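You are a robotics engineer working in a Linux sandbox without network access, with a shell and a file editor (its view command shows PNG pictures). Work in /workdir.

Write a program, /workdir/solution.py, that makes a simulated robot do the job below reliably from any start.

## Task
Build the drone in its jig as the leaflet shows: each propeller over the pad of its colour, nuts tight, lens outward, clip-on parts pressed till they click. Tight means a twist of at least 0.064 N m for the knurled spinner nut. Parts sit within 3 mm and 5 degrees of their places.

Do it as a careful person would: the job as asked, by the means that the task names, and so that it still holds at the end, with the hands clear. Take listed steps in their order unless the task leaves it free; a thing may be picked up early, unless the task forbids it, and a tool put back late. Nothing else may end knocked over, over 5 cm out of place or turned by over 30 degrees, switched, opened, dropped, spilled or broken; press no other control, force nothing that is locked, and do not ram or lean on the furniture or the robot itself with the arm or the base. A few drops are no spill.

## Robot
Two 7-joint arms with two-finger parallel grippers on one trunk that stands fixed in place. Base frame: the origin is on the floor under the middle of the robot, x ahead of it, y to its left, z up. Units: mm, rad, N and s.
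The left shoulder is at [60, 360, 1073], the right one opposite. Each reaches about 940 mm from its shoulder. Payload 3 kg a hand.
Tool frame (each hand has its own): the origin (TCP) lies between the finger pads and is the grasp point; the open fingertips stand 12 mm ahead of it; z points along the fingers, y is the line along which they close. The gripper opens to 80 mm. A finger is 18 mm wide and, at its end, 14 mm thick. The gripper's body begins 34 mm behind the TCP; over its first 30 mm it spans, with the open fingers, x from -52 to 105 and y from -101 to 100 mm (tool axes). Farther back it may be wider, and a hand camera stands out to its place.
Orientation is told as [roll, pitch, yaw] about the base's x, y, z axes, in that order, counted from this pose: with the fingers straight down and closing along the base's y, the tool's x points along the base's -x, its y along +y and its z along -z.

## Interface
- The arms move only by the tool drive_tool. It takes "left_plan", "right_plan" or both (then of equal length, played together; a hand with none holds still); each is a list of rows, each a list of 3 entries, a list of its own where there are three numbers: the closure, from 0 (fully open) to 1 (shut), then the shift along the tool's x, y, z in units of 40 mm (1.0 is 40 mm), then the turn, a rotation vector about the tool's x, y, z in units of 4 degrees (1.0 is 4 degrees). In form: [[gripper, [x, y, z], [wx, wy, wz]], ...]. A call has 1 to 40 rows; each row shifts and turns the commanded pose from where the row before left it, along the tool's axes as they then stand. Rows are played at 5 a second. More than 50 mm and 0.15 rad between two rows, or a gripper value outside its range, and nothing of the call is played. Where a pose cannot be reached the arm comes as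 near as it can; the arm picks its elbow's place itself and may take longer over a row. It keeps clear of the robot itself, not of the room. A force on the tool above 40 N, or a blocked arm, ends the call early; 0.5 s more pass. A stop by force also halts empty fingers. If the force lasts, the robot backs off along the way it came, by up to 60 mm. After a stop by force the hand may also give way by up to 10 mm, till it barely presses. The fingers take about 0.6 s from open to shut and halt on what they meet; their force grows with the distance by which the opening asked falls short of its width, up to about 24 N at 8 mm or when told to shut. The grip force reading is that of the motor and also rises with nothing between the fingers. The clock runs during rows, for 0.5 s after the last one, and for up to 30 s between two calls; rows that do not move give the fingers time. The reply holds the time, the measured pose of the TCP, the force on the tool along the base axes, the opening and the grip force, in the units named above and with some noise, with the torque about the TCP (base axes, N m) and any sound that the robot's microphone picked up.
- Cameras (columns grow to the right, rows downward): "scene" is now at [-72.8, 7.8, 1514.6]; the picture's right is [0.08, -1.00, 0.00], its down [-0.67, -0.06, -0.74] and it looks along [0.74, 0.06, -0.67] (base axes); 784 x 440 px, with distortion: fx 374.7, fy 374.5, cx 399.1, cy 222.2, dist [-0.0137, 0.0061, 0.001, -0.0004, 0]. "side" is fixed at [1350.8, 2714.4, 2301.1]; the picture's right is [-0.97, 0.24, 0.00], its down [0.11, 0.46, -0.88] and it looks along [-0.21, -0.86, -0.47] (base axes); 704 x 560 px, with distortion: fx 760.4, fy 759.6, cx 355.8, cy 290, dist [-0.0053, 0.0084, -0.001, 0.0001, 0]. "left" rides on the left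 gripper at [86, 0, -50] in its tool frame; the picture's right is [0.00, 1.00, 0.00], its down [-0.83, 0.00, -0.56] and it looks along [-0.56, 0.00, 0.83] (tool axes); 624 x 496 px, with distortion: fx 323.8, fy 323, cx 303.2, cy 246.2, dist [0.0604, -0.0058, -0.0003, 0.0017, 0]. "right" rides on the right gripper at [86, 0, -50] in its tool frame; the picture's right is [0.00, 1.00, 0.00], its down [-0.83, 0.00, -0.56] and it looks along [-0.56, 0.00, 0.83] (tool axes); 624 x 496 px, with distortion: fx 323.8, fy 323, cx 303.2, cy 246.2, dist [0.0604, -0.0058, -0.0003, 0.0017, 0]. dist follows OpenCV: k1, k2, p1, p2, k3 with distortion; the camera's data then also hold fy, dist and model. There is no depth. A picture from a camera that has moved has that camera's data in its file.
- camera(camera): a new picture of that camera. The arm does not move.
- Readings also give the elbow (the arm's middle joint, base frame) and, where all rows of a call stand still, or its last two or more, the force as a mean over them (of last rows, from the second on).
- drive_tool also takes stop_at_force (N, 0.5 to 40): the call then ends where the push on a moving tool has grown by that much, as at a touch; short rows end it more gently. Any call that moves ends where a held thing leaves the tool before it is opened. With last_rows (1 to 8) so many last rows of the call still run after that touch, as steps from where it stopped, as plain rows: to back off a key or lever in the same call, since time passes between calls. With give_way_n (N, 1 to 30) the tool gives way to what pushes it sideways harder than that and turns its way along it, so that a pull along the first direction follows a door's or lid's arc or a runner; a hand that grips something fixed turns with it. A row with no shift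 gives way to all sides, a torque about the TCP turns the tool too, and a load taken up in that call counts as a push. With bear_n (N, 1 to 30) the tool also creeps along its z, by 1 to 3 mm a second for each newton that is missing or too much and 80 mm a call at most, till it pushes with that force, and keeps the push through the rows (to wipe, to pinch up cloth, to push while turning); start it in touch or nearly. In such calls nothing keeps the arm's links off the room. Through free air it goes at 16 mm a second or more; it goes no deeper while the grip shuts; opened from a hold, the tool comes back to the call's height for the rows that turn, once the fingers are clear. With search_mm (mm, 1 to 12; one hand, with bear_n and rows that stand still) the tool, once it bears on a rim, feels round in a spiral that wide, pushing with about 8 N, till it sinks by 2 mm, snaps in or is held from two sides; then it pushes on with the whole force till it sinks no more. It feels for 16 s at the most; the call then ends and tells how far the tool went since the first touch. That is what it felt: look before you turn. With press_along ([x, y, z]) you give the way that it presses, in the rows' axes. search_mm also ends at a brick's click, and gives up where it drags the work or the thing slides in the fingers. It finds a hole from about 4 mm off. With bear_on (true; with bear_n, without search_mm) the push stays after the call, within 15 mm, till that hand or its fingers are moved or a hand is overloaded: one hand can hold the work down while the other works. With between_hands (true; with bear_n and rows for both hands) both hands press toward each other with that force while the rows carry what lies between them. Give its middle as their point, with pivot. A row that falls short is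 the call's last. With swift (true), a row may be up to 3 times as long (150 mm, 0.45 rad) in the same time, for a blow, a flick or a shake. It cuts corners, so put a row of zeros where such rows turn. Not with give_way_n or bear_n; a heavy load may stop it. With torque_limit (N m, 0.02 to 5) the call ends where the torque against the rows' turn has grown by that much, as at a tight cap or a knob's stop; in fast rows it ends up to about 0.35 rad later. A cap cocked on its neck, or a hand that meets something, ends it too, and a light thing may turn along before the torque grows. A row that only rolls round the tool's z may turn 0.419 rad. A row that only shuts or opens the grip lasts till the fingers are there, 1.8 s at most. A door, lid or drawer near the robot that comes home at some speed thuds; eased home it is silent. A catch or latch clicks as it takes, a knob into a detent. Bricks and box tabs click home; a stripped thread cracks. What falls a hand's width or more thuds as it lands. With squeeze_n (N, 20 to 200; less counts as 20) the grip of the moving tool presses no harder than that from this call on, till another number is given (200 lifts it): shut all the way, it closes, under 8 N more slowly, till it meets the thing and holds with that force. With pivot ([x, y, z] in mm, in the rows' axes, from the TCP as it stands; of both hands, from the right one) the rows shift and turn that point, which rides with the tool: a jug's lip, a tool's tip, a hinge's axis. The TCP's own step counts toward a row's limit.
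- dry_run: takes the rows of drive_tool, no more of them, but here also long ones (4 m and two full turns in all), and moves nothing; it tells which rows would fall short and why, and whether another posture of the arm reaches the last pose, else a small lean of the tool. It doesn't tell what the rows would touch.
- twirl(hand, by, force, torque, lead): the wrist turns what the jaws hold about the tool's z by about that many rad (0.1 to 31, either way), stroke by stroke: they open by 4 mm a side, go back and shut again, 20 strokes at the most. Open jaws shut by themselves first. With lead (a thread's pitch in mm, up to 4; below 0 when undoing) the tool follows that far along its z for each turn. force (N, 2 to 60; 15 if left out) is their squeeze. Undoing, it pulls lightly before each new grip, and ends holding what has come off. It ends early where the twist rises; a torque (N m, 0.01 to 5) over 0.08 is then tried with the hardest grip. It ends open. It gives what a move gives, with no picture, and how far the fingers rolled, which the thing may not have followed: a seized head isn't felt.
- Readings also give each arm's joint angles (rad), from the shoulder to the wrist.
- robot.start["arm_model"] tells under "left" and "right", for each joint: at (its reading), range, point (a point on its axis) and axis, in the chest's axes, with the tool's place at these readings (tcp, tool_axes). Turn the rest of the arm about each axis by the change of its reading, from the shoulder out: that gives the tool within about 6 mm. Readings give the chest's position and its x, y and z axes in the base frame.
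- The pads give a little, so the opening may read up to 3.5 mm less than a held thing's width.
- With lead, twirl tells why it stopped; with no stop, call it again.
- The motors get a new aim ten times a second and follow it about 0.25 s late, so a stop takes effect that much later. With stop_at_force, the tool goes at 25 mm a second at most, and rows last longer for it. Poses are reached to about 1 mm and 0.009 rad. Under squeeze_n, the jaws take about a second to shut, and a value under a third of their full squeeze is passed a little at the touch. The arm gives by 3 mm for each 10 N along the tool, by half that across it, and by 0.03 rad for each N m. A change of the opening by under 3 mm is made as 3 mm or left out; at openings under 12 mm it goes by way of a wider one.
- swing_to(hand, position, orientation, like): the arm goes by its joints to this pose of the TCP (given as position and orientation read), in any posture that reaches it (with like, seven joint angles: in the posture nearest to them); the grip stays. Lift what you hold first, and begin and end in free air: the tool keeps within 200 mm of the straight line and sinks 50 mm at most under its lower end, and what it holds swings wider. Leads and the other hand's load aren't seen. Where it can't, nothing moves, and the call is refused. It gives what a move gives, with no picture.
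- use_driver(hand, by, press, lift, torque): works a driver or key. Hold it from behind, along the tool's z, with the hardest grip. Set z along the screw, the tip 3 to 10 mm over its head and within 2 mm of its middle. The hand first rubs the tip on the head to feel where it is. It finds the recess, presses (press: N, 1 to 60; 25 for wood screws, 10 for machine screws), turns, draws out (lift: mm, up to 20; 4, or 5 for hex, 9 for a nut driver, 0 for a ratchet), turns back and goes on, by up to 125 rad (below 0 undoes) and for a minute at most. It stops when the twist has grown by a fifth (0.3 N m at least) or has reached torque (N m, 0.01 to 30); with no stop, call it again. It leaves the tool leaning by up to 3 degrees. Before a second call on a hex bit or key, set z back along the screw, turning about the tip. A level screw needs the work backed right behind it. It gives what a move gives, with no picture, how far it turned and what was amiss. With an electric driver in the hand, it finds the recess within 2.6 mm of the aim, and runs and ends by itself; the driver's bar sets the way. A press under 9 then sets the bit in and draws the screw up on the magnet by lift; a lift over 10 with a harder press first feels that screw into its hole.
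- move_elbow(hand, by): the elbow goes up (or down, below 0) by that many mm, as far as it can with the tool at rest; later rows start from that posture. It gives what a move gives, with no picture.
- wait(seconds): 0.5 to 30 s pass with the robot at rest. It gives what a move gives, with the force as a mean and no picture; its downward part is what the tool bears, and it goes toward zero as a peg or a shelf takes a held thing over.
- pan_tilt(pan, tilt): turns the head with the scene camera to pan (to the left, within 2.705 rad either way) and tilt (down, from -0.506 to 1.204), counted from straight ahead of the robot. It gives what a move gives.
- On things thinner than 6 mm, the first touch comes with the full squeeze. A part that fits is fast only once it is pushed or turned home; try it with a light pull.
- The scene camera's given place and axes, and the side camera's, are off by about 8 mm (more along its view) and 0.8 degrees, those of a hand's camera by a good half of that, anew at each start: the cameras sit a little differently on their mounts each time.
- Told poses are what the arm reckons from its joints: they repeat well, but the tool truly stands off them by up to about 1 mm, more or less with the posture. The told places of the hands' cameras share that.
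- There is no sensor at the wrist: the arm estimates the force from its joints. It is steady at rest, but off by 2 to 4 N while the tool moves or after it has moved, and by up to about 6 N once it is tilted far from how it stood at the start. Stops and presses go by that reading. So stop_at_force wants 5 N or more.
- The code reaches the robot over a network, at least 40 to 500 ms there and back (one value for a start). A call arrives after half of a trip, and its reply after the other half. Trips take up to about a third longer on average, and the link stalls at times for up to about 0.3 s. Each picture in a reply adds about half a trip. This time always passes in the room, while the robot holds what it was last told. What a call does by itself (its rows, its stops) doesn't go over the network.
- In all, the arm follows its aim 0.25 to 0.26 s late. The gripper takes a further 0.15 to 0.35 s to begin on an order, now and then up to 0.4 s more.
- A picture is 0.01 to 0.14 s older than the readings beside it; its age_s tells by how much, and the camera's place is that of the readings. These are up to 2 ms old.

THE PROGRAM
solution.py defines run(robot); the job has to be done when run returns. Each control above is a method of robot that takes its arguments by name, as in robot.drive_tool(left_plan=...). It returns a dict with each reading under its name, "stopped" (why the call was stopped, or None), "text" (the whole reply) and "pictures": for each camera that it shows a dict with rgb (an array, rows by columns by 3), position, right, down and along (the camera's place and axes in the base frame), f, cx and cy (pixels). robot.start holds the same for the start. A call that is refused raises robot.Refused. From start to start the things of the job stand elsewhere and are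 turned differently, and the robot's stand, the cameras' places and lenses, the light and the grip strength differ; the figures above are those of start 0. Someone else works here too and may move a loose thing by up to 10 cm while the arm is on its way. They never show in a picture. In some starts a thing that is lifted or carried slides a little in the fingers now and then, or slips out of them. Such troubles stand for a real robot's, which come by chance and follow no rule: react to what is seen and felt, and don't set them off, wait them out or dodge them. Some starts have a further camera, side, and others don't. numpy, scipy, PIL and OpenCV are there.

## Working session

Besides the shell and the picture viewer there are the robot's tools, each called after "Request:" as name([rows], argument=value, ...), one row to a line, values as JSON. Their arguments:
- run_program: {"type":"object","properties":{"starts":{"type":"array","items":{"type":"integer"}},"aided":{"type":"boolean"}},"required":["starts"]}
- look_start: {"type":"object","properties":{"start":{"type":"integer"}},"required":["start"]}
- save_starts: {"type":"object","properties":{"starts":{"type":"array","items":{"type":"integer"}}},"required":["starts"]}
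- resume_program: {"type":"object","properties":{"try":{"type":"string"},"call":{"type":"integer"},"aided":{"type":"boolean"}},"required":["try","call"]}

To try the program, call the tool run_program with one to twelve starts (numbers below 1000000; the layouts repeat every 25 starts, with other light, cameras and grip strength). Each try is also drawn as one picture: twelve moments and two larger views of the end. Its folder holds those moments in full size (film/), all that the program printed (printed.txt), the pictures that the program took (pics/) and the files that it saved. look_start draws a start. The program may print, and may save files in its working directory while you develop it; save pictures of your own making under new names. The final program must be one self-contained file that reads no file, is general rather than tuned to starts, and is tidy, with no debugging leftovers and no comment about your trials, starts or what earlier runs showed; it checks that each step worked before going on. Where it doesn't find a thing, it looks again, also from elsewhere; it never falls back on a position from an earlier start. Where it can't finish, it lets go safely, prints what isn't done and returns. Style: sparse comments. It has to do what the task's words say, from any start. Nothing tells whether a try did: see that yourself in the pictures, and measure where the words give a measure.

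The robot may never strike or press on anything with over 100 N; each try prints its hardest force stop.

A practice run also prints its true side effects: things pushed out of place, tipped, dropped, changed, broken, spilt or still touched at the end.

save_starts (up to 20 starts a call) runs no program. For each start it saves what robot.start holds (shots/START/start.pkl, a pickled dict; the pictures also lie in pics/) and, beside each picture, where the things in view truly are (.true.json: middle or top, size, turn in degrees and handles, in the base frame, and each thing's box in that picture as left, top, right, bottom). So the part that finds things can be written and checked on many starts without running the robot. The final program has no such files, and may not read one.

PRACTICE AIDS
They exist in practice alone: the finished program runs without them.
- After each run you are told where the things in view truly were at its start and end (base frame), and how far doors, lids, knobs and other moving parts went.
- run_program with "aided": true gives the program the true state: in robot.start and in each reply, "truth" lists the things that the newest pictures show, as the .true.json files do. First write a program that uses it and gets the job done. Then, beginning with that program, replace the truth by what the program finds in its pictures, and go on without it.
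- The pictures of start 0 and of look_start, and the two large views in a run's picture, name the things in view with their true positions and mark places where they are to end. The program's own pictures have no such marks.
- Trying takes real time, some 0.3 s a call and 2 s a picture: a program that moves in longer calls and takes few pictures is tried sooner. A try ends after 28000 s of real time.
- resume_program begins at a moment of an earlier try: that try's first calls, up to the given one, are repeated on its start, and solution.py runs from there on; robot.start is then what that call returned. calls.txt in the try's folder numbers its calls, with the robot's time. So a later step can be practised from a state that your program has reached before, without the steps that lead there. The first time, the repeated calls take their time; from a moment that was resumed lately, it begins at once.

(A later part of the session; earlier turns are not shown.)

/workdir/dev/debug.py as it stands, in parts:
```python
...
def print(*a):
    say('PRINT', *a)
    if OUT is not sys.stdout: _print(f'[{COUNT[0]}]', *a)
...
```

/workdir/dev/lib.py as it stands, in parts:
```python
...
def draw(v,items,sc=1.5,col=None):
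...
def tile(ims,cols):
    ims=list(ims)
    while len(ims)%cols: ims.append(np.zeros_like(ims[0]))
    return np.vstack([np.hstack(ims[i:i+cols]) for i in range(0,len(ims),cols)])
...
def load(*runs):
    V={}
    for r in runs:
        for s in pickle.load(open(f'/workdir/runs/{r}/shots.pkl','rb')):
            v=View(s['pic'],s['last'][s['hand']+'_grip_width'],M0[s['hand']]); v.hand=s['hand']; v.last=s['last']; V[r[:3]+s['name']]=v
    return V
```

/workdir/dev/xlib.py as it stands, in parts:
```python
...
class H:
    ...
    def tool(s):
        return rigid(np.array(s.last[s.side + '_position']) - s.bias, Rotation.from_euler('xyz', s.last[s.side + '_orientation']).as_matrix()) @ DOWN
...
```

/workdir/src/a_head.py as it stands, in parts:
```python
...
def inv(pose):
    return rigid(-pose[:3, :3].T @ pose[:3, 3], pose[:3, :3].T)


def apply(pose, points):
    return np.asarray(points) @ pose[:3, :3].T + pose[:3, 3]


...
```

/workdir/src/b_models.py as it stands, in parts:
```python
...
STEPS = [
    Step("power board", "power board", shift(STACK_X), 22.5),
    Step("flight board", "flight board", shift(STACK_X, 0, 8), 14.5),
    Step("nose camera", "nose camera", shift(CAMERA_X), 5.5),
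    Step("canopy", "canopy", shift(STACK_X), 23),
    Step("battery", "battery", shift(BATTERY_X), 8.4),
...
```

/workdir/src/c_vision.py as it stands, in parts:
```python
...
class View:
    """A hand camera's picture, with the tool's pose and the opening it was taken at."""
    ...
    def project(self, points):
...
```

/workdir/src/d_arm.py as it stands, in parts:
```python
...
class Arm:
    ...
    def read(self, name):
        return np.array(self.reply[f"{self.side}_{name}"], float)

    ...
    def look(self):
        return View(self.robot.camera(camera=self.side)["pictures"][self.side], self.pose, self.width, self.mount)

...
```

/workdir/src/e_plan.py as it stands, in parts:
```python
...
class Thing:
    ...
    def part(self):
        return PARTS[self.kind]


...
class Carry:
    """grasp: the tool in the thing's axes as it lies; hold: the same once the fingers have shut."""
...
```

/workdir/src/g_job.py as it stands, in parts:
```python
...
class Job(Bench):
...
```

```bash
cd /workdir; cat dev/lib.py
```

```text
import sys,pickle,json,glob,time,collections
np_src=''.join(open(f).read() for f in sorted(glob.glob('/workdir/src/*.py')))
exec(compile(np_src,'sol','exec'))
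np.set_printoptions(precision=2,suppress=True,linewidth=170)
def draw(v,items,sc=1.5,col=None):
    im=cv2.resize(np.clip(v.rgb[:,:,::-1],0,255).astype(np.uint8),None,fx=sc,fy=sc,interpolation=cv2.INTER_CUBIC)
    for it in items:
        shape,pose,others=it[:3]
        m=Match(v,shape,pose,others,2); e=m.errors(v,pose); px=v.project(apply(pose,m.points))
        for p,ee,w in zip(px,e,m.weight):
            cv2.circle(im,tuple(np.round(((p+.5)*sc-.5)*8).astype(int).tolist()),6,(0,255,0) if abs(ee)<.7 and w>.15 else (0,0,255),-1,cv2.LINE_AA,3)
        if len(it)>3: cv2.putText(im,it[3],tuple((v.project(pose[:3,3])*sc+[8,-8]).astype(int).tolist()),0,.45,(255,0,255),1,cv2.LINE_AA)
    return im
def tile(ims,cols):
    ims=list(ims)
    while len(ims)%cols: ims.append(np.zeros_like(ims[0]))
    return np.vstack([np.hstack(ims[i:i+cols]) for i in range(0,len(ims),cols)])
def six(a,b):
    d=inv(a)@b; return np.r_[d[:3,3],turn_between(a,b)]
KIND={'motor':'motor','propeller':'orange propeller','power board':'power board','flight board':'flight board','knurled spinner nut':'nut','nose camera':'nose camera','canopy':'canopy','flight battery':'battery','position puck':'puck','tail aerial':'antenna'}
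def truth(n):
    out={}
    for f in glob.glob(f'/workdir/shots/{n}/pics/*.true.json'):
        for t in json.load(open(f))['things']: out[(t['name'],tuple(t['centre']))]=t
    return list(out.values())
def layout(n):
    out=[]
    for t in truth(n):
        P=shift(*t['centre'][:2],t['foot_top_z'][0]+.3)@turn(z=t['yaw']+90); k=KIND[t['name']]
        if k=='nose camera': P=P@shift(4.65)
        out.append([k,P])
    pr=sorted([o for o in out if 'prop' in o[0]],key=lambda o:o[1][0,3]); pr[1][0]=pr[2][0]='teal propeller'
    ref=[o[1] for o in out if o[0]=='flight board'][0]; R0=shift(819.5,-196.2,748.3)@turn(z=6.8)
    for k,p in (('battery',(904.5,-191.7)),('antenna',(887,-257)),('puck',(767.8,-264.9))):
        out.append([k,ref@inv(R0)@shift(*p,748.3)@turn(z=6.8)])
    return out
M0={'left': TOLD_CAMERA @ nudge([2.54, -2.18, 3.53, .15, -.06, .32]), 'right': TOLD_CAMERA @ nudge([4.6, 1.58, 1.0, .35, -.43, -.3])}
def load(*runs):
    V={}
    for r in runs:
        for s in pickle.load(open(f'/workdir/runs/{r}/shots.pkl','rb')):
            v=View(s['pic'],s['last'][s['hand']+'_grip_width'],M0[s['hand']]); v.hand=s['hand']; v.last=s['last']; V[r[:3]+s['name']]=v
    return V
```

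```bash
cd /workdir && ls runs/ | tr '\n' ' '; echo; tail -40 runs/008*/printed.txt | cut -c1-220; sed -n '137,146p' runs/017_start4/calls.txt | cut -c1-300
```

```text
003_start0 004_start0 005_start0 006_start0 007_start0 008_start0 009_start0 010_start0 011_start0 012_start0 013_start0 014_start0 015_start0 016_start1 016_start2 016_start3 016_start4 017_start0 017_start1 017_start2 017_start3 017_start4 017_start5 
  inhand [-0.15 -0.2  -0.29  0.01  0.03 -0.39] 0.85
  frame [-0.08  1.    0.27] [-0.06  0.13 -0.01] 0.83
aim p [754.6  62.7 854.6] e [ 0.5 -0.8  0.3] [-0.   0.  -0.1] F [-2.3, -0.9, 0.2] T [0.2, -0.07, -0.39] w 4.8 24.0 q7 -2.351  
down p [754.   64.  831.9] e [-0.1  0.5  2.1] [ 0.1  0.1 -0.1] F [-1.8, -0.4, 5.0] T [0.01, -0.16, -0.49] w 4.8 24.0 q7 -2.33  
  press p [754.3  64.1 831.9] e [0.2 0.6 2.1] [ 0.1  0.3 -0.1] F [-3.0, -0.8, 7.2] T [-0.05, -0.15, -0.49] w 4.8 23.5 q7 -2.328  
  press p [754.2  64.1 831.8] e [0.1 0.6 2. ] [ 0.1  0.3 -0.1] F [-2.7, -0.9, 9.9] T [-0.07, -0.17, -0.48] w 4.8 24.1 q7 -2.325  
  press p [754.2  64.1 831.8] e [0.1 0.6 2. ] [ 0.1  0.4 -0.1] F [-3.1, -1.3, 12.7] T [-0.1, -0.17, -0.48] w 4.8 24.0 q7 -2.323  
  press p [754.4  64.2 831.7] e [0.3 0.7 1.9] [ 0.1  0.5 -0.1] F [-3.6, -1.9, 15.5] T [-0.09, -0.11, -0.49] w 4.8 24.1 q7 -2.323  
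  press p [754.8  64.3 831.6] e [0.7 0.8 1.8] [-0.   0.5 -0.1] F [-4.1, -2.2, 18.3] T [-0.18, -0.14, -0.5] w 4.8 23.7 q7 -2.321  
  press p [754.3  63.4 830.4] e [ 0.2 -0.1  0.6] [ 0.1  0.6 -0.1] F [-5.9, -3.6, 19.9] T [-0.03, -0.17, -0.47] w 4.8 24.0 q7 -2.318  {'heard': 'snap'}
  press p [754.3  63.4 830.4] e [ 0.2 -0.1  0.6] [ 0.   0.6 -0. ] F [-7.1, -4.7, 23.0] T [-0.07, -0.15, -0.47] w 4.8 24.5 q7 -2.318  
  press p [754.3  63.4 830.4] e [ 0.2 -0.1  0.6] [ 0.   0.7 -0. ] F [-7.9, -5.2, 26.1] T [-0.1, -0.11, -0.49] w 4.8 23.9 q7 -2.316  
  press p [754.3  63.4 830.4] e [ 0.2 -0.1  0.6] [ 0.   0.7 -0. ] F [-9.4, -6.3, 28.9] T [-0.09, -0.12, -0.49] w 4.8 24.5 q7 -2.316  
  press p [754.3  63.4 830.4] e [ 0.2 -0.1  0.6] [ 0.   0.8 -0. ] F [-10.4, -7.1, 32.0] T [-0.11, -0.08, -0.51] w 4.8 23.9 q7 -2.314  
  press p [754.3  63.4 830.4] e [ 0.2 -0.1  0.6] [ 0.2  0.9 -0. ] F [-11.6, -8.0, 34.9] T [-0.13, -0.1, -0.49] w 4.8 24.2 q7 -2.313  
open p [754.   63.5 830.2]  F [-1.9, 0.4, 0.8] T [0.1, -0.08, -0.43] w 23.8 0.1 q7 -2.309  
over p [ 883.2 -194.9  873.2] e [ 0.2 -0.1  1.6] [-0.1 -0.3 -0.1] F [-2.3, 1.6, -0.2] T [0.04, -0.23, -0.19] w 49.8 0.1 q7 -2.772  
at p [ 883.3 -194.9  781.8] e [ 0.3 -0.1  0.2] [-0.2  0.3 -0.1] F [-2.3, 0.3, -1.2] T [0.22, -0.25, -0.42] w 49.8 0.0 q7 -2.749  
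shut p [ 883.1 -194.6  781. ]  F [-2.6, 0.2, -0.9] T [0.16, -0.24, -0.39] w 33.5 23.7 q7 -2.747  
up p [ 882.5 -195.7  880.6] e [-0.6 -1.1 -0.4] [ 0.1 -0.1 -0. ] F [-1.9, -0.4, -1.4] T [0.14, -0.13, -0.32] w 33.5 23.6 q7 -2.763  
hover p [797.4  62.7 830.1] e [-0.2  0.5 -0.5] [ 0.1 -0.   0.1] F [-0.3, -0.7, -1.6] T [-0.05, -0.06, -0.25] w 33.5 24.2 q7 -2.248  
  inhand [ 0.34 -0.06  0.76  0.28  0.07  0.02] 0.86
  frame [ 0.39  0.95 -0.08] [-0.06  0.05 -0.02] 0.84
aim p [797.6  63.1 825.4] e [-0.  -0.3  0.7] [ 0.   0.  -0.1] F [-2.4, -1.4, -1.6] T [0.27, -0.25, -0.2] w 33.5 24.1 q7 -2.248  
down p [798.   63.5 821. ] e [0.4 0.1 6.7] [-0.2  0.1  0. ] F [-2.6, -0.2, -0.5] T [0.0, -0.19, -0.26] w 33.5 23.6 q7 -2.248 stopped in row 4 (right hand): the force on the tool changed by as much as was asked; the comma
  press p [798.   63.5 821. ] e [0.4 0.1 6.7] [-0.   0.1  0. ] F [-3.8, -1.1, 2.9] T [-0.04, -0.16, -0.26] w 33.5 23.9 q7 -2.248  
  press p [798.   63.6 820.8] e [0.4 0.2 6.5] [-0.   0.3 -0. ] F [-5.8, -2.4, 5.8] T [-0.02, -0.24, -0.26] w 33.5 23.9 q7 -2.244  
  press p [798.1  63.7 820.6] e [0.5 0.3 6.3] [-0.1  0.4  0.1] F [-6.6, -2.4, 7.0] T [-0.09, -0.3, -0.26] w 33.5 23.9 q7 -2.241  
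  press p [798.2  63.8 820.3] e [0.6 0.4 6. ] [-0.1  0.5  0.1] F [-8.2, -3.5, 9.7] T [-0.04, -0.32, -0.35] w 33.5 24.1 q7 -2.239  
  press p [797.8  63.6 819.1] e [0.2 0.2 4.8] [-0.1  0.6  0.1] F [-6.3, -3.0, 10.9] T [-0.19, -0.39, -0.27] w 33.5 23.7 q7 -2.236  
  press p [797.7  63.7 818.5] e [0.1 0.3 4.2] [-0.1  0.5  0.1] F [-10.7, -4.4, 13.7] T [-0.22, -0.34, -0.33] w 33.5 23.6 q7 -2.238  
  press p [797.5  63.6 815.6] e [-0.1  0.2  1.3] [-0.2  0.4  0.1] F [-9.4, -2.9, 12.1] T [-0.12, -0.25, -0.41] w 33.7 23.9 q7 -2.236  {'heard': 'snap'}
  press p [797.5  63.5 815.6] e [-0.1  0.1  1.3] [-0.1  0.4  0.2] F [-11.6, -4.4, 15.7] T [-0.11, -0.13, -0.42] w 33.5 24.3 q7 -2.238  
  press p [797.5  63.5 815.6] e [-0.1  0.1  1.3] [-0.   0.4  0.2] F [-12.8, -5.6, 18.6] T [-0.13, -0.03, -0.38] w 33.5 23.8 q7 -2.238  
  press p [797.6  63.5 815.6] e [-0.   0.1  1.3] [-0.   0.4  0.2] F [-14.4, -6.4, 21.1] T [-0.15, -0.02, -0.39] w 33.5 24.3 q7 -2.239  
  press p [797.6  63.5 815.6] e [-0.   0.1  1.3] [-0.   0.4  0.2] F [-15.5, -7.3, 24.3] T [-0.17, 0.05, -0.43] w 33.5 24.2 q7 -2.239  
  press p [797.6  63.6 815.5] e [-0.   0.2  1.2] [-0.   0.4  0.2] F [-16.9, -8.2, 27.2] T [-0.21, 0.07, -0.41] w 33.5 24.0 q7 -2.239  
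  press p [798.1  63.6 815. ] e [0.5 0.2 0.7] [-0.   0.5  0.2] F [-16.1, -8.0, 28.9] T [-0.18, 0.06, -0.52] w 33.7 23.2 q7 -2.241  
  press p [798.4  63.6 814.6] e [0.8 0.2 0.3] [0.  0.7 0.2] F [-15.8, -8.2, 31.5] T [-0.2, 0.03, -0.5] w 33.8 23.5 q7 -2.238  
open p [798.3  63.8 814. ]  F [-3.2, 1.2, 0.8] T [-0.05, -0.15, -0.41] w 49.7 0.1 q7 -2.232  
137 215.8 s drive_tool
138 215.9 s camera
139 217.0 s drive_tool
140 218.0 s drive_tool
141 219.0 s drive_tool
142 219.9 s drive_tool
143 220.0 s camera
144 221.3 s drive_tool
145 223.2 s drive_tool
146 223.3 s camera
```

```bash
cd /workdir && ls runs/017_start4/pics | tail -12 && python3 -c "
import cv2,numpy as np,glob
fs=['runs/017_start4/pics/'+f for f in sorted(__import__('os').listdir('runs/017_start4/pics')) if f.endswith('png')][-4:]
print(fs)
ims=[cv2.imread(f) for f in fs]
cv2.imwrite('v/a.png',np.vstack([np.hstack(ims[:2]),np.hstack(ims[2:])]))
"
```

```text
158_left.json
158_left.png
165_left.json
165_left.png
171_left.json
171_left.png
174_left.json
174_left.png
179_left.json
179_left.png
183_left.json
183_left.png
['runs/017_start4/pics/171_left.png', 'runs/017_start4/pics/174_left.png', 'runs/017_start4/pics/179_left.png', 'runs/017_start4/pics/183_left.png']
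```

View /workdir/v/a.png

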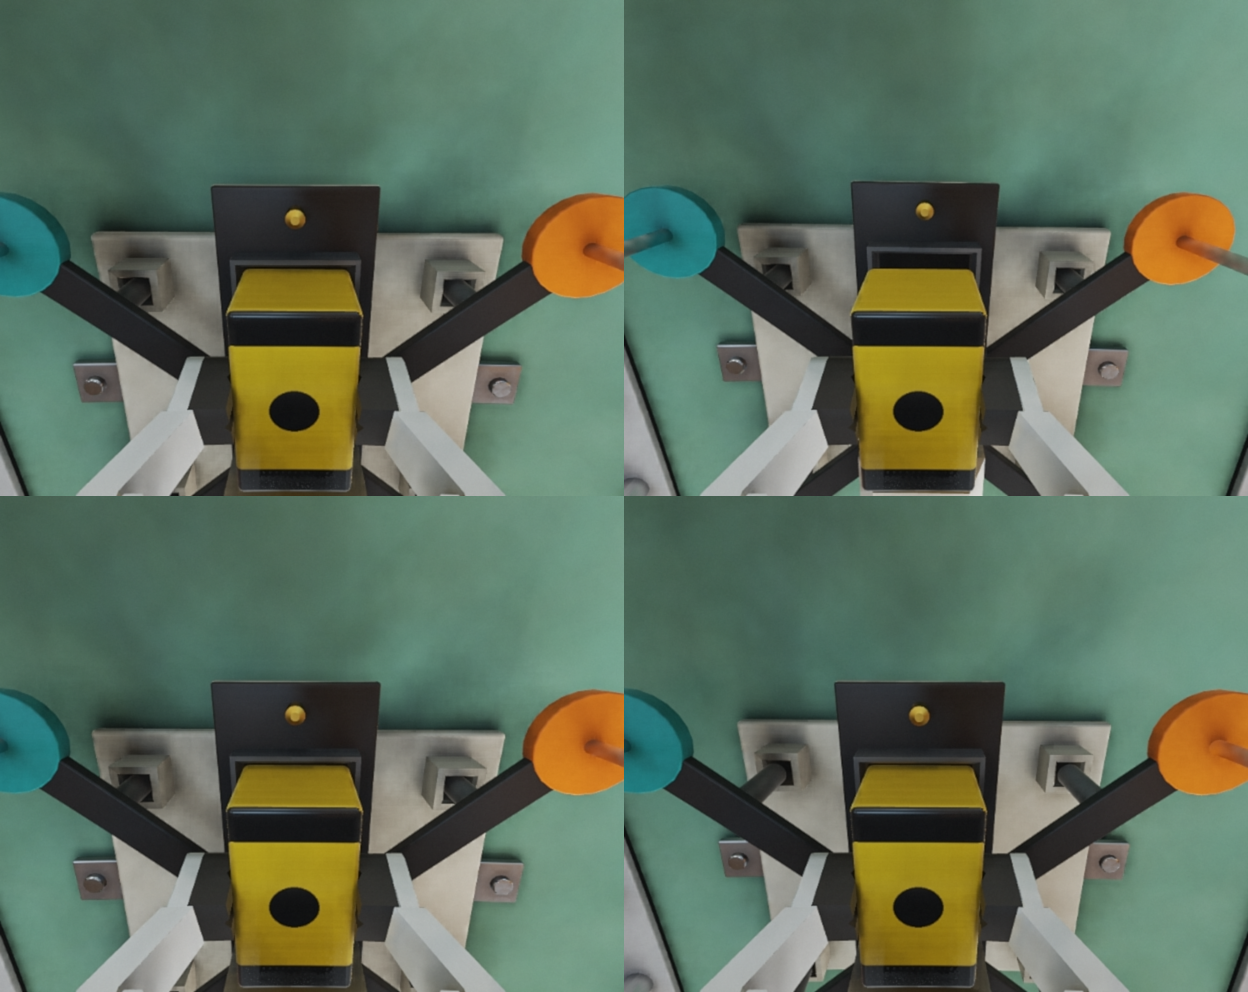

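```bash
cd /workdir && sed -n '1,/install canopy/p' runs/017_start1/log.txt | cut -c1-230 | grep -v "  frame\|  load"; sed -n '/install battery/,$p' runs/017_start1/log.txt | cut -c1-230 | head -32
```

```text
[  20     45]  bearings [770.47  63.11 782.84] [array([ 3.19,  3.1 , -4.5 , -0.31,  0.09,  0.46]), array([-0.09,  4.41, -3.69, -0.19,  0.12,  0.09])] [978.4  209.08 745.08]
[  20     45] == install power board real 42 cpu 3
[  22     50]   enlist [('orange propeller', 0.48), ('teal propeller', 0.48), ('nut', 0.47), ('teal propeller', 0.46)] missing {'power board': 1, 'flight board': 1, 'nose camera': 1, 'canopy': 1, 'battery': 1, 'motor': 4, 'orange 
[  24     56]   enlist [('orange propeller', 0.58), ('nut', 0.42)] missing {'power board': 1, 'flight board': 1, 'nose camera': 1, 'canopy': 1, 'battery': 1, 'motor': 4, 'nut': 2, 'antenna': 1, 'puck': 1}
[  27     68]   enlist [('puck', 0.56), ('motor', 0.55), ('motor', 0.5), ('motor', 0.41)] missing {'power board': 1, 'flight board': 1, 'nose camera': 1, 'canopy': 1, 'battery': 1, 'motor': 1, 'nut': 2, 'antenna': 1}
[  29     72]   enlist [('battery', 0.67), ('flight board', 0.64), ('canopy', 0.59), ('power board', 0.57), ('motor', 0.52), ('antenna', 0.46), ('nut', 0.39), ('nose camera', 0.35), ('nut', 0.33)] missing {}
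[  29     72]  take power board right cost 11.1 w38 [ 826.54 -119.11  748.65] az-1 t15 W680 b36 r-154 s9 -> az-0 t15 W688 b43 r-140 s12
[  32     79]   follow power board [ 826.54 -119.11  748.65] [ 0.48  0.44 -0.26 -0.   -0.    0.02] 0.6 
[  36     86]   took w 38.0 grip 29.1
[  37     88]     ! drive_tool stopped in row 4 (right hand): the held thing left the tool; the commanded pose is now the measured one None
[  37     88] PRINT the right arm was stopped: stopped in row 4 (right hand): the held thing left the tool; the commanded pose is now the measured one.
[  37     88]  RECOVER [('left', array([ 430.1,  479.1, 1020. ]), 80.0, array([-0.29, -0.42, -0.02,  2.65, -0.01,  0.92, -2.75])), ('right', array([ 818.9, -100.4,  843.3]), 0.0, array([ 0.12,  1.01,  0.33,  1.21, -0.53,  0.75, -2
[  42    100]   enlist [] missing {'power board': 1}
[  44    103]   enlist [] missing {'power board': 1}
[  47    112]   enlist [] missing {'power board': 1}
[  49    115]   enlist [('power board', 0.59)] missing {}
[  49    115]  take power board right cost 11.1 w38 [ 826.52 -119.11  748.62] az-2 t15 W680 b36 r-154 s9 -> az-0 t15 W688 b43 r-140 s12
[  52    119]   follow power board [ 826.52 -119.11  748.62] [ 0.62  0.63 -0.34 -0.   -0.    0.07] 0.66 
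[  56    126]   took w 38.0 grip 28.6
[  58    129]   sight [ 0.05 -0.1  33.97  0.17  0.22  0.3 ] F [-1.2 -1.5  1.2] w 38.0
[  63    136]   lower True off [-0.04 -0.21  0.72] F [ 0.2 -2.8  4.1]
[  64    136]   sight [-1.22 -0.77 -0.68  0.19  0.11  0.31] F [ 0.2 -2.8  4.1] w 38.0
[  67    139]   gauge power board [-0.04 -0.17  1.41  0.    0.    0.11] 0.67
[  67    139] == install flight board real 135 cpu 15
[  67    139]  take flight board right cost 9.8 w38 [ 825.23 -192.86  748.43] az-1 t15 W659 b31 r-160 s7 -> az0 t15 W686 b43 r-140 s12
[  70    144]   follow flight board [ 825.23 -192.86  748.43] [ 7.14  7.63  0.01 -0.    0.   -8.23] 0.0 GONE
[  70    144] PRINT the flight board is not where it was.
[  70    144]  RECOVER [('left', array([ 429.8,  479.8, 1019.7]), 80.0, array([-0.29, -0.42, -0.02,  2.65, -0.01,  0.92, -2.75])), ('right', array([ 824.2, -192.8,  784.5]), 52.0, array([ 0.  ,  1.04,  0.29,  1.31, -0.54,  0.61, -
[  74    155]   enlist [] missing {'flight board': 1}
[  76    158]   enlist [] missing {'flight board': 1}
[  79    168]   enlist [] missing {'flight board': 1}
[  81    172]   enlist [('flight board', 0.29)] missing {}
[  81    172]  take flight board right cost 14.2 w38 [ 831.85 -140.45  748.06] az-20 t15 W685 b40 r-133 s14 -> az0 t15 W686 b43 r-140 s12
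[  84    177]   follow flight board [ 831.85 -140.45  748.06] [ 0.32 -0.03  0.05  0.    0.    6.4 ] 0.63 
[  88    183]   took w 38.0 grip 29.5
[  90    186]   sight [-0.17  0.15 26.64 -0.14  0.16 -0.23] F [-1.5 -2.9  0.5] w 38.0
[  94    192]   lower True off [0.85 0.17 0.25] F [ 1.1 -2.9  3.2]
[  95    192]   sight [ 0.73  0.16 -0.16 -0.18  0.2   0.16] F [ 1.1 -2.9  3.2] w 38.0
[  98    195]   gauge flight board [-0.15  0.15  1.34  0.    0.    0.17] 0.54
[  98    195] == install nose camera real 191 cpu 19
[  98    195]  take nose camera right cost 7.0 w18.5 [ 690.4  -251.51  748.89] az14 t0 W560 b33 r-184 s0 -> az0 t0 W685 b56 r-147 s0
[ 101    201]   follow nose camera [ 690.4  -251.51  748.89] [-1.07  0.89  0.03 -0.   -0.   -4.68] 0.21 
[ 105    207]   took w 18.4 grip 28.8
[ 107    211]   sight [ 0.18  0.51 17.12  0.05  0.43  0.33] F [ 0.3 -1.2 -0.4] w 18.4
[ 110    215]   lower True off [ 0.73 -0.    1.43] F [ 0.7 -1.1  5.6]
[ 111    215]   sight [0.16 0.58 2.55 0.19 0.1  0.06] F [ 0.7 -1.1  5.6] w 18.4
[ 117    221]     ! drive_tool None snap
[ 118    223]   press True 804.5/10 804.5/11 804.4/14 804.4/17 804.3/20 803.2/21 803.3/2
[ 121    226]   gauge nose camera [0.03 0.12 0.47 0.   0.   0.58] 0.41
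[ 121    226] == install canopy real 230 cpu 20
[ 162    289] == install battery real 295 cpu 22
[ 162    289]  take antenna right cost 9.2 w15.8 [ 882.59 -263.23  748.84] az-0 t15 W695 b42 r-171 s3 -> az-0 t15 W575 b26 r-124 s21
[ 170    308]   took w 15.2 grip 29.4
[ 172    313]   load [ 0.26  0.1   0.59  0.06 -1.7  -0.  ] 0.73
[ 175    317]   lower True off [0.3  0.21 0.74] F [-0.2 -3.   1.7]
[ 179    321]  take battery right cost 13.8 w33.5 [ 909.73 -201.12  748.29] az-2 t27 W689 b25 r-156 s14 -> az-0 t27 W699 b36 r-132 s24
[ 182    327]   follow battery [ 909.73 -201.12  748.29] [ 0.34 -0.18  0.27 -0.    0.    0.16] 0.71 
[ 186    333]     ! drive_tool stopped in row 3 (right hand): the held thing left the tool; the commanded pose is now the measured one None
[ 186    333] PRINT the right arm was stopped: stopped in row 3 (right hand): the held thing left the tool; the commanded pose is now the measured one.
[ 186    333]  RECOVER [('left', array([ 430.4,  480. , 1020. ]), 60.5, array([-0.17, -0.42, -0.15,  2.64, -0.07,  0.92, -2.71])), ('right', array([ 887.9, -200.6,  804.8]), 23.5, array([ 0.45,  1.19, -0.38,  1.09,  0.39,  0.47, -
[ 191    345]   enlist [] missing {'battery': 1}
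[ 193    349]   enlist [] missing {'battery': 1}
[ 196    358]   enlist [] missing {'battery': 1}
[ 198    361]   enlist [] missing {'battery': 1}
[ 201    371]   enlist [] missing {'battery': 1}
[ 203    375]   enlist [] missing {'battery': 1}
[ 206    383]   enlist [] missing {'battery': 1}
[ 209    393]   enlist [] missing {'battery': 1}
[ 212    403]   enlist [] missing {'battery': 1}
[ 215    414]   enlist [] missing {'battery': 1}
[ 217    419]   enlist [] missing {'battery': 1}
[ 220    427]   enlist [] missing {'battery': 1}
[ 223    435]   enlist [] missing {'battery': 1}
[ 226    444]   enlist [] missing {'battery': 1}
[ 229    454]   enlist [] missing {'battery': 1}
[ 232    464]   enlist [] missing {'battery': 1}
[ 232    464]   enlist [('battery', 0.23)] missing {}
[ 232    464]  take battery right cost 13.8 w33.5 [ 905.91 -195.86  748.14] az-0 t27 W686 b24 r-157 s13 -> az-0 t27 W699 b36 r-132 s24
[ 235    469]   follow battery [ 905.91 -195.86  748.14] [ 0.54 -5.15  0.2  -0.    0.   -0.81] 0.72 
[ 237    471]   follow battery [ 906.44 -201.01  748.35] [-0.19 -0.38 -0.24 -0.   -0.   -0.15] 0.71 
[ 241    477]   took w 33.6 grip 28.8
[ 243    481]   load [-0.05  0.12 -0.07  0.05 -0.39 -0.15] 0.79
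```

```bash
cd /workdir && cat > dev/rl.py <<'EOF'
exec(open('/workdir/dev/lib.py').read())
import os
class FakeArm: pass
def runlog(run):
    L=pickle.load(open(f'/workdir/runs/{run}/log.pkl','rb'))
    fs=sorted((f for f in os.listdir(f'/workdir/runs/{run}/pics') if f.endswith('.png') and not f.startswith('000_')),key=lambda f:int(f.split('_')[0]))
    # keep camera-call pictures only
    L['files']=fs
    return L
def view_of(run,look,L=None):
    for f in look.get('files',[]): pass
    rgb=cv2.imread(f"/workdir/runs/{run}/pics/{look['file']}")[:,:,::-1]
    a=look['state']['arms'][look['side']=='right']
    return View(dict(look['pic'],rgb=rgb),look['tool'],look['width'],a['mount'])
def looks(run):
    L=runlog(run); fs=L['files']
    pos={}
    for f in fs:
        j=json.load(open(f'/workdir/runs/{run}/pics/{f[:-4]}.json')); pos[f]=np.array(j['position'])
    k=0
    for l in L['looks']:
        while not (l['side'] in fs[k] and np.abs(pos[fs[k]]-np.array(l['pic']['position'])).max()<.11): k+=1
        l['file']=fs[k]; k+=1
    return L['looks']
class R0:
    start={f'{s}_{k}':v for s in('left','right') for k,v in dict(position=[0,0,0],orientation=[0,0,0],grip_width=80).items()}
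def job_of(s):
    job=Job(R0); named={st.name:st for st in STEPS}
    job.frame,job.leaflet,job.pins=s['frame'],s['leaflet'],list(s['pins'])
    job.loose=[Thing(*t) for t in s['loose']]; job.built={named[k]:p for k,p in s['built'].items()}; job.clicked={named[k] for k in s['clicked']}
    for a,d in zip(job.arms,s['arms']):
        a.mount,a.closure,a.aim=d['mount'],d['closure'],d['aim']; c=d['load']
        if c: t=Thing(c['kind'],c['pose']); a.load=Carry(0,a,t,t.part.grips[c['grip']],c['grasp'],c['hold'],c['target'])
    return job
EOF
cat > dev/t1.py <<'EOF'
exec(open('/workdir/dev/rl.py').read())
ims=[]
for run,calls in (('017_start0',(138,146)),('017_start3',(158,)),('017_start4',(138,))):
    for l in looks(run):
        if l['call'] in calls:
            v=view_of(run,l); j=job_of(l['state']); a=j.arms[l['side']=='right']
            P=v.tool@inv(a.load.grasp)
            im=draw(v,[(a.load.thing.part.shape,P,[])],3)
            c=(v.project(apply(P,[0,0,18]))*3).astype(int)
            ims.append(cv2.getRectSubPix(im,(640,800),(float(c[0]),float(c[1]))))
cv2.imwrite('v/a.png',cv2.resize(tile(ims,4),None,fx=.75,fy=.75,interpolation=cv2.INTER_AREA))
EOF
python3 dev/t1.py; ls runs/017_start0/pics | head -20
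```

```text
000_left.json
000_left.png
000_right.json
000_right.png
000_scene.json
000_scene.png
000_side.json
000_side.png
001_left.json
001_left.png
002_right.json
002_right.png
006_right.json
006_right.png
009_right.json
009_right.png
011_right.json
011_right.png
014_right.json
014_right.png
```

View /workdir/v/a.png

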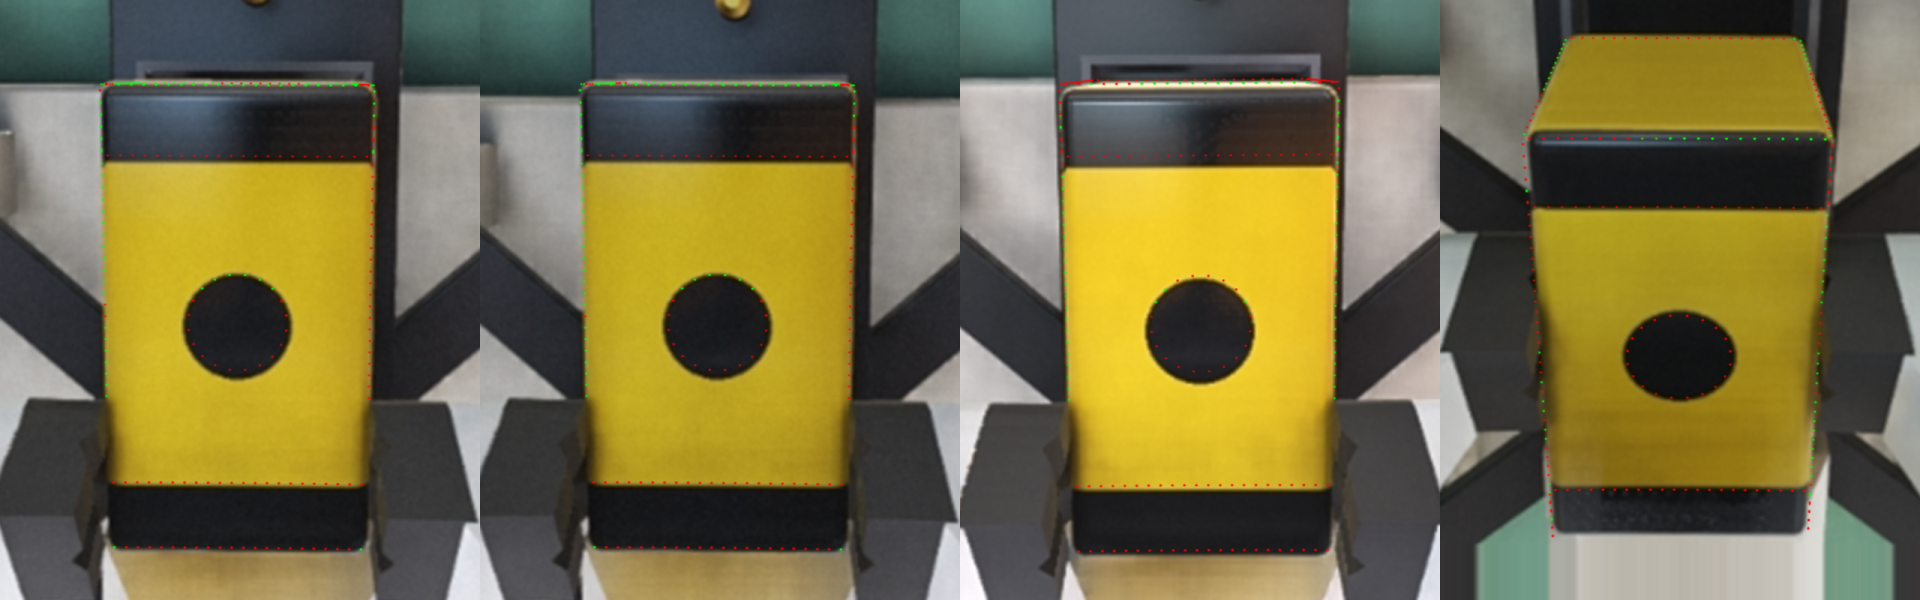

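```bash
cd /workdir && cat dev/dims.py; ls dev; cat dev/sub.py
```

```text
# offline: fit the shapes' measures to many views
import sys,pickle
exec(open('src/a_head.py').read()); exec(open('src/b_models.py').read()); exec(open('src/c_vision.py').read())
def load(*runs):
    V={}
    for r in runs:
        for s in pickle.load(open(f'runs/{r}/shots.pkl','rb')):
            v=View(s['pic'],s['last'][s['hand']+'_grip_width']); v.hand=s['hand']; v.name=s['name']; V[s['name']]=v; V[r[:3]+s['name']]=v
    return V
def draw(v,items,sc=2,crop=None):
    im=cv2.resize(v.rgb[:,:,::-1],None,fx=sc,fy=sc,interpolation=cv2.INTER_CUBIC)
    for shape,pose,others in items:
        m=Match(v,shape,pose,others,2); e=m.errors(pose); px=v.project(apply(pose,m.points))
        for p,ee,w in zip(px,e,m.weight):
            cv2.circle(im,tuple(np.round(((p+.5)*sc-.5)*8).astype(int).tolist()),7,(0,255,0) if abs(ee)<.7 and w>.15 else (0,0,255),-1,cv2.LINE_AA,3)
    if crop is not None:
        c=np.clip(np.round(crop[0]).astype(int),crop[1],v.size-crop[1]); r=crop[1]
        im=im[(c[1]-r)*sc:(c[1]+r)*sc,(c[0]-r)*sc:(c[0]+r)*sc]
    return im
def tile(ims,cols):
    ims=list(ims)
    while len(ims)%cols: ims.append(np.zeros_like(ims[0]))
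    return np.vstack([np.hstack(ims[i:i+cols]) for i in range(0,len(ims),cols)])
def corners(solids): return np.vstack([np.vstack(s[1]) for s in solids])
def solve(P,S,sights,reaches,verbose=True):
    """P params, S spreads; sights(P)->[(view,key,solids_fn,pose,others)]"""
    keys=[k for k in S]; P0=dict(P); sp=np.array([S[k] for k in keys],float)
    for reach in reaches:
        L=sights(P); shapes={}
        for v,key,fn,pose,oth in L:
            if key not in shapes: shapes[key]=Shape(fn(P))
        M=[Match(v,shapes[key],pose,oth(),reach) for v,key,fn,pose,oth in L]
        def err(Q):
            C={};out=[]
            for m,(v,key,fn,pose,oth) in zip(M,sights(Q)):
                if key not in C: C[key]=corners(fn(Q))
                sh=shapes[key];e=sh.edges[m.index];a=sh.along[m.index]
                m.points=C[key][e[:,0]]*(1-a)+C[key][e[:,1]]*a
                out.append(m.errors(pose))
            return np.concatenate(out)
        e=err(P);wt=np.concatenate([m.weight for m in M])
        J=np.array([(err({**P,k:P[k]+.01})-e)/.01 for k in keys]).T
        x=np.array([P[k]-P0[k] for k in keys]);st=0*x
        for sc in np.geomspace(reach/2,reach/5,6):
            w=.25*wt/(1+((e+J@st)/sc)**2)**2
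            H=(J.T*w)@J+np.diag(sp**-2); st=-np.linalg.solve(H,(J.T*w)@e+x/sp**2)
        for k,d in zip(keys,st):P[k]+=d
        r=e+J@st
    sd=np.sqrt(np.diag(np.linalg.inv(H)))
    if verbose:
        print('n',len(r),'inl',np.mean((abs(r)<1)*(wt>.15)).round(3),'med',np.median(abs(r[wt>.5])).round(3))
        print(', '.join(f'{k}={P[k]:.2f}({s:.2f})' for k,s in zip(keys,sd)))
    return P
def six(P,n): return [P.get(f'{n}{i}',0.) for i in range(6)]
P_frame.pkl
P_frame2.pkl
P_frame3.pkl
P_frame4.pkl
P_frame5.pkl
base.py
cal0.pkl
col.py
col2.py
debug.py
dims.py
ex1.py
ex10.py
ex11.py
ex12.py
ex13.py
ex2.py
ex20.py
ex3.py
ex4.py
ex5.py
ex6.py
ex7.py
ex8.py
ex9.py
fit_fing.py
fit_frame.py
fit_nut.py
fit_parts.py
geo.py
lay.pkl
lib.py
mk.sh
mock.py
mont.py
p1.py
p2.py
p3.py
rl.py
sub.py
t1.py
t10.py
t2.py
t3.py
t4.py
t5.py
t6.py
t7.py
t8.py
t9.py
v1.py
v2.py
v3.py
v4.py
v5.py
xlib.py
def sub(f,a,b,n=1):
    f='/workdir/'+f; s=open(f).read(); assert s.count(a)>=1,(f,a); open(f,'w').write(s.replace(a,b,n))
```

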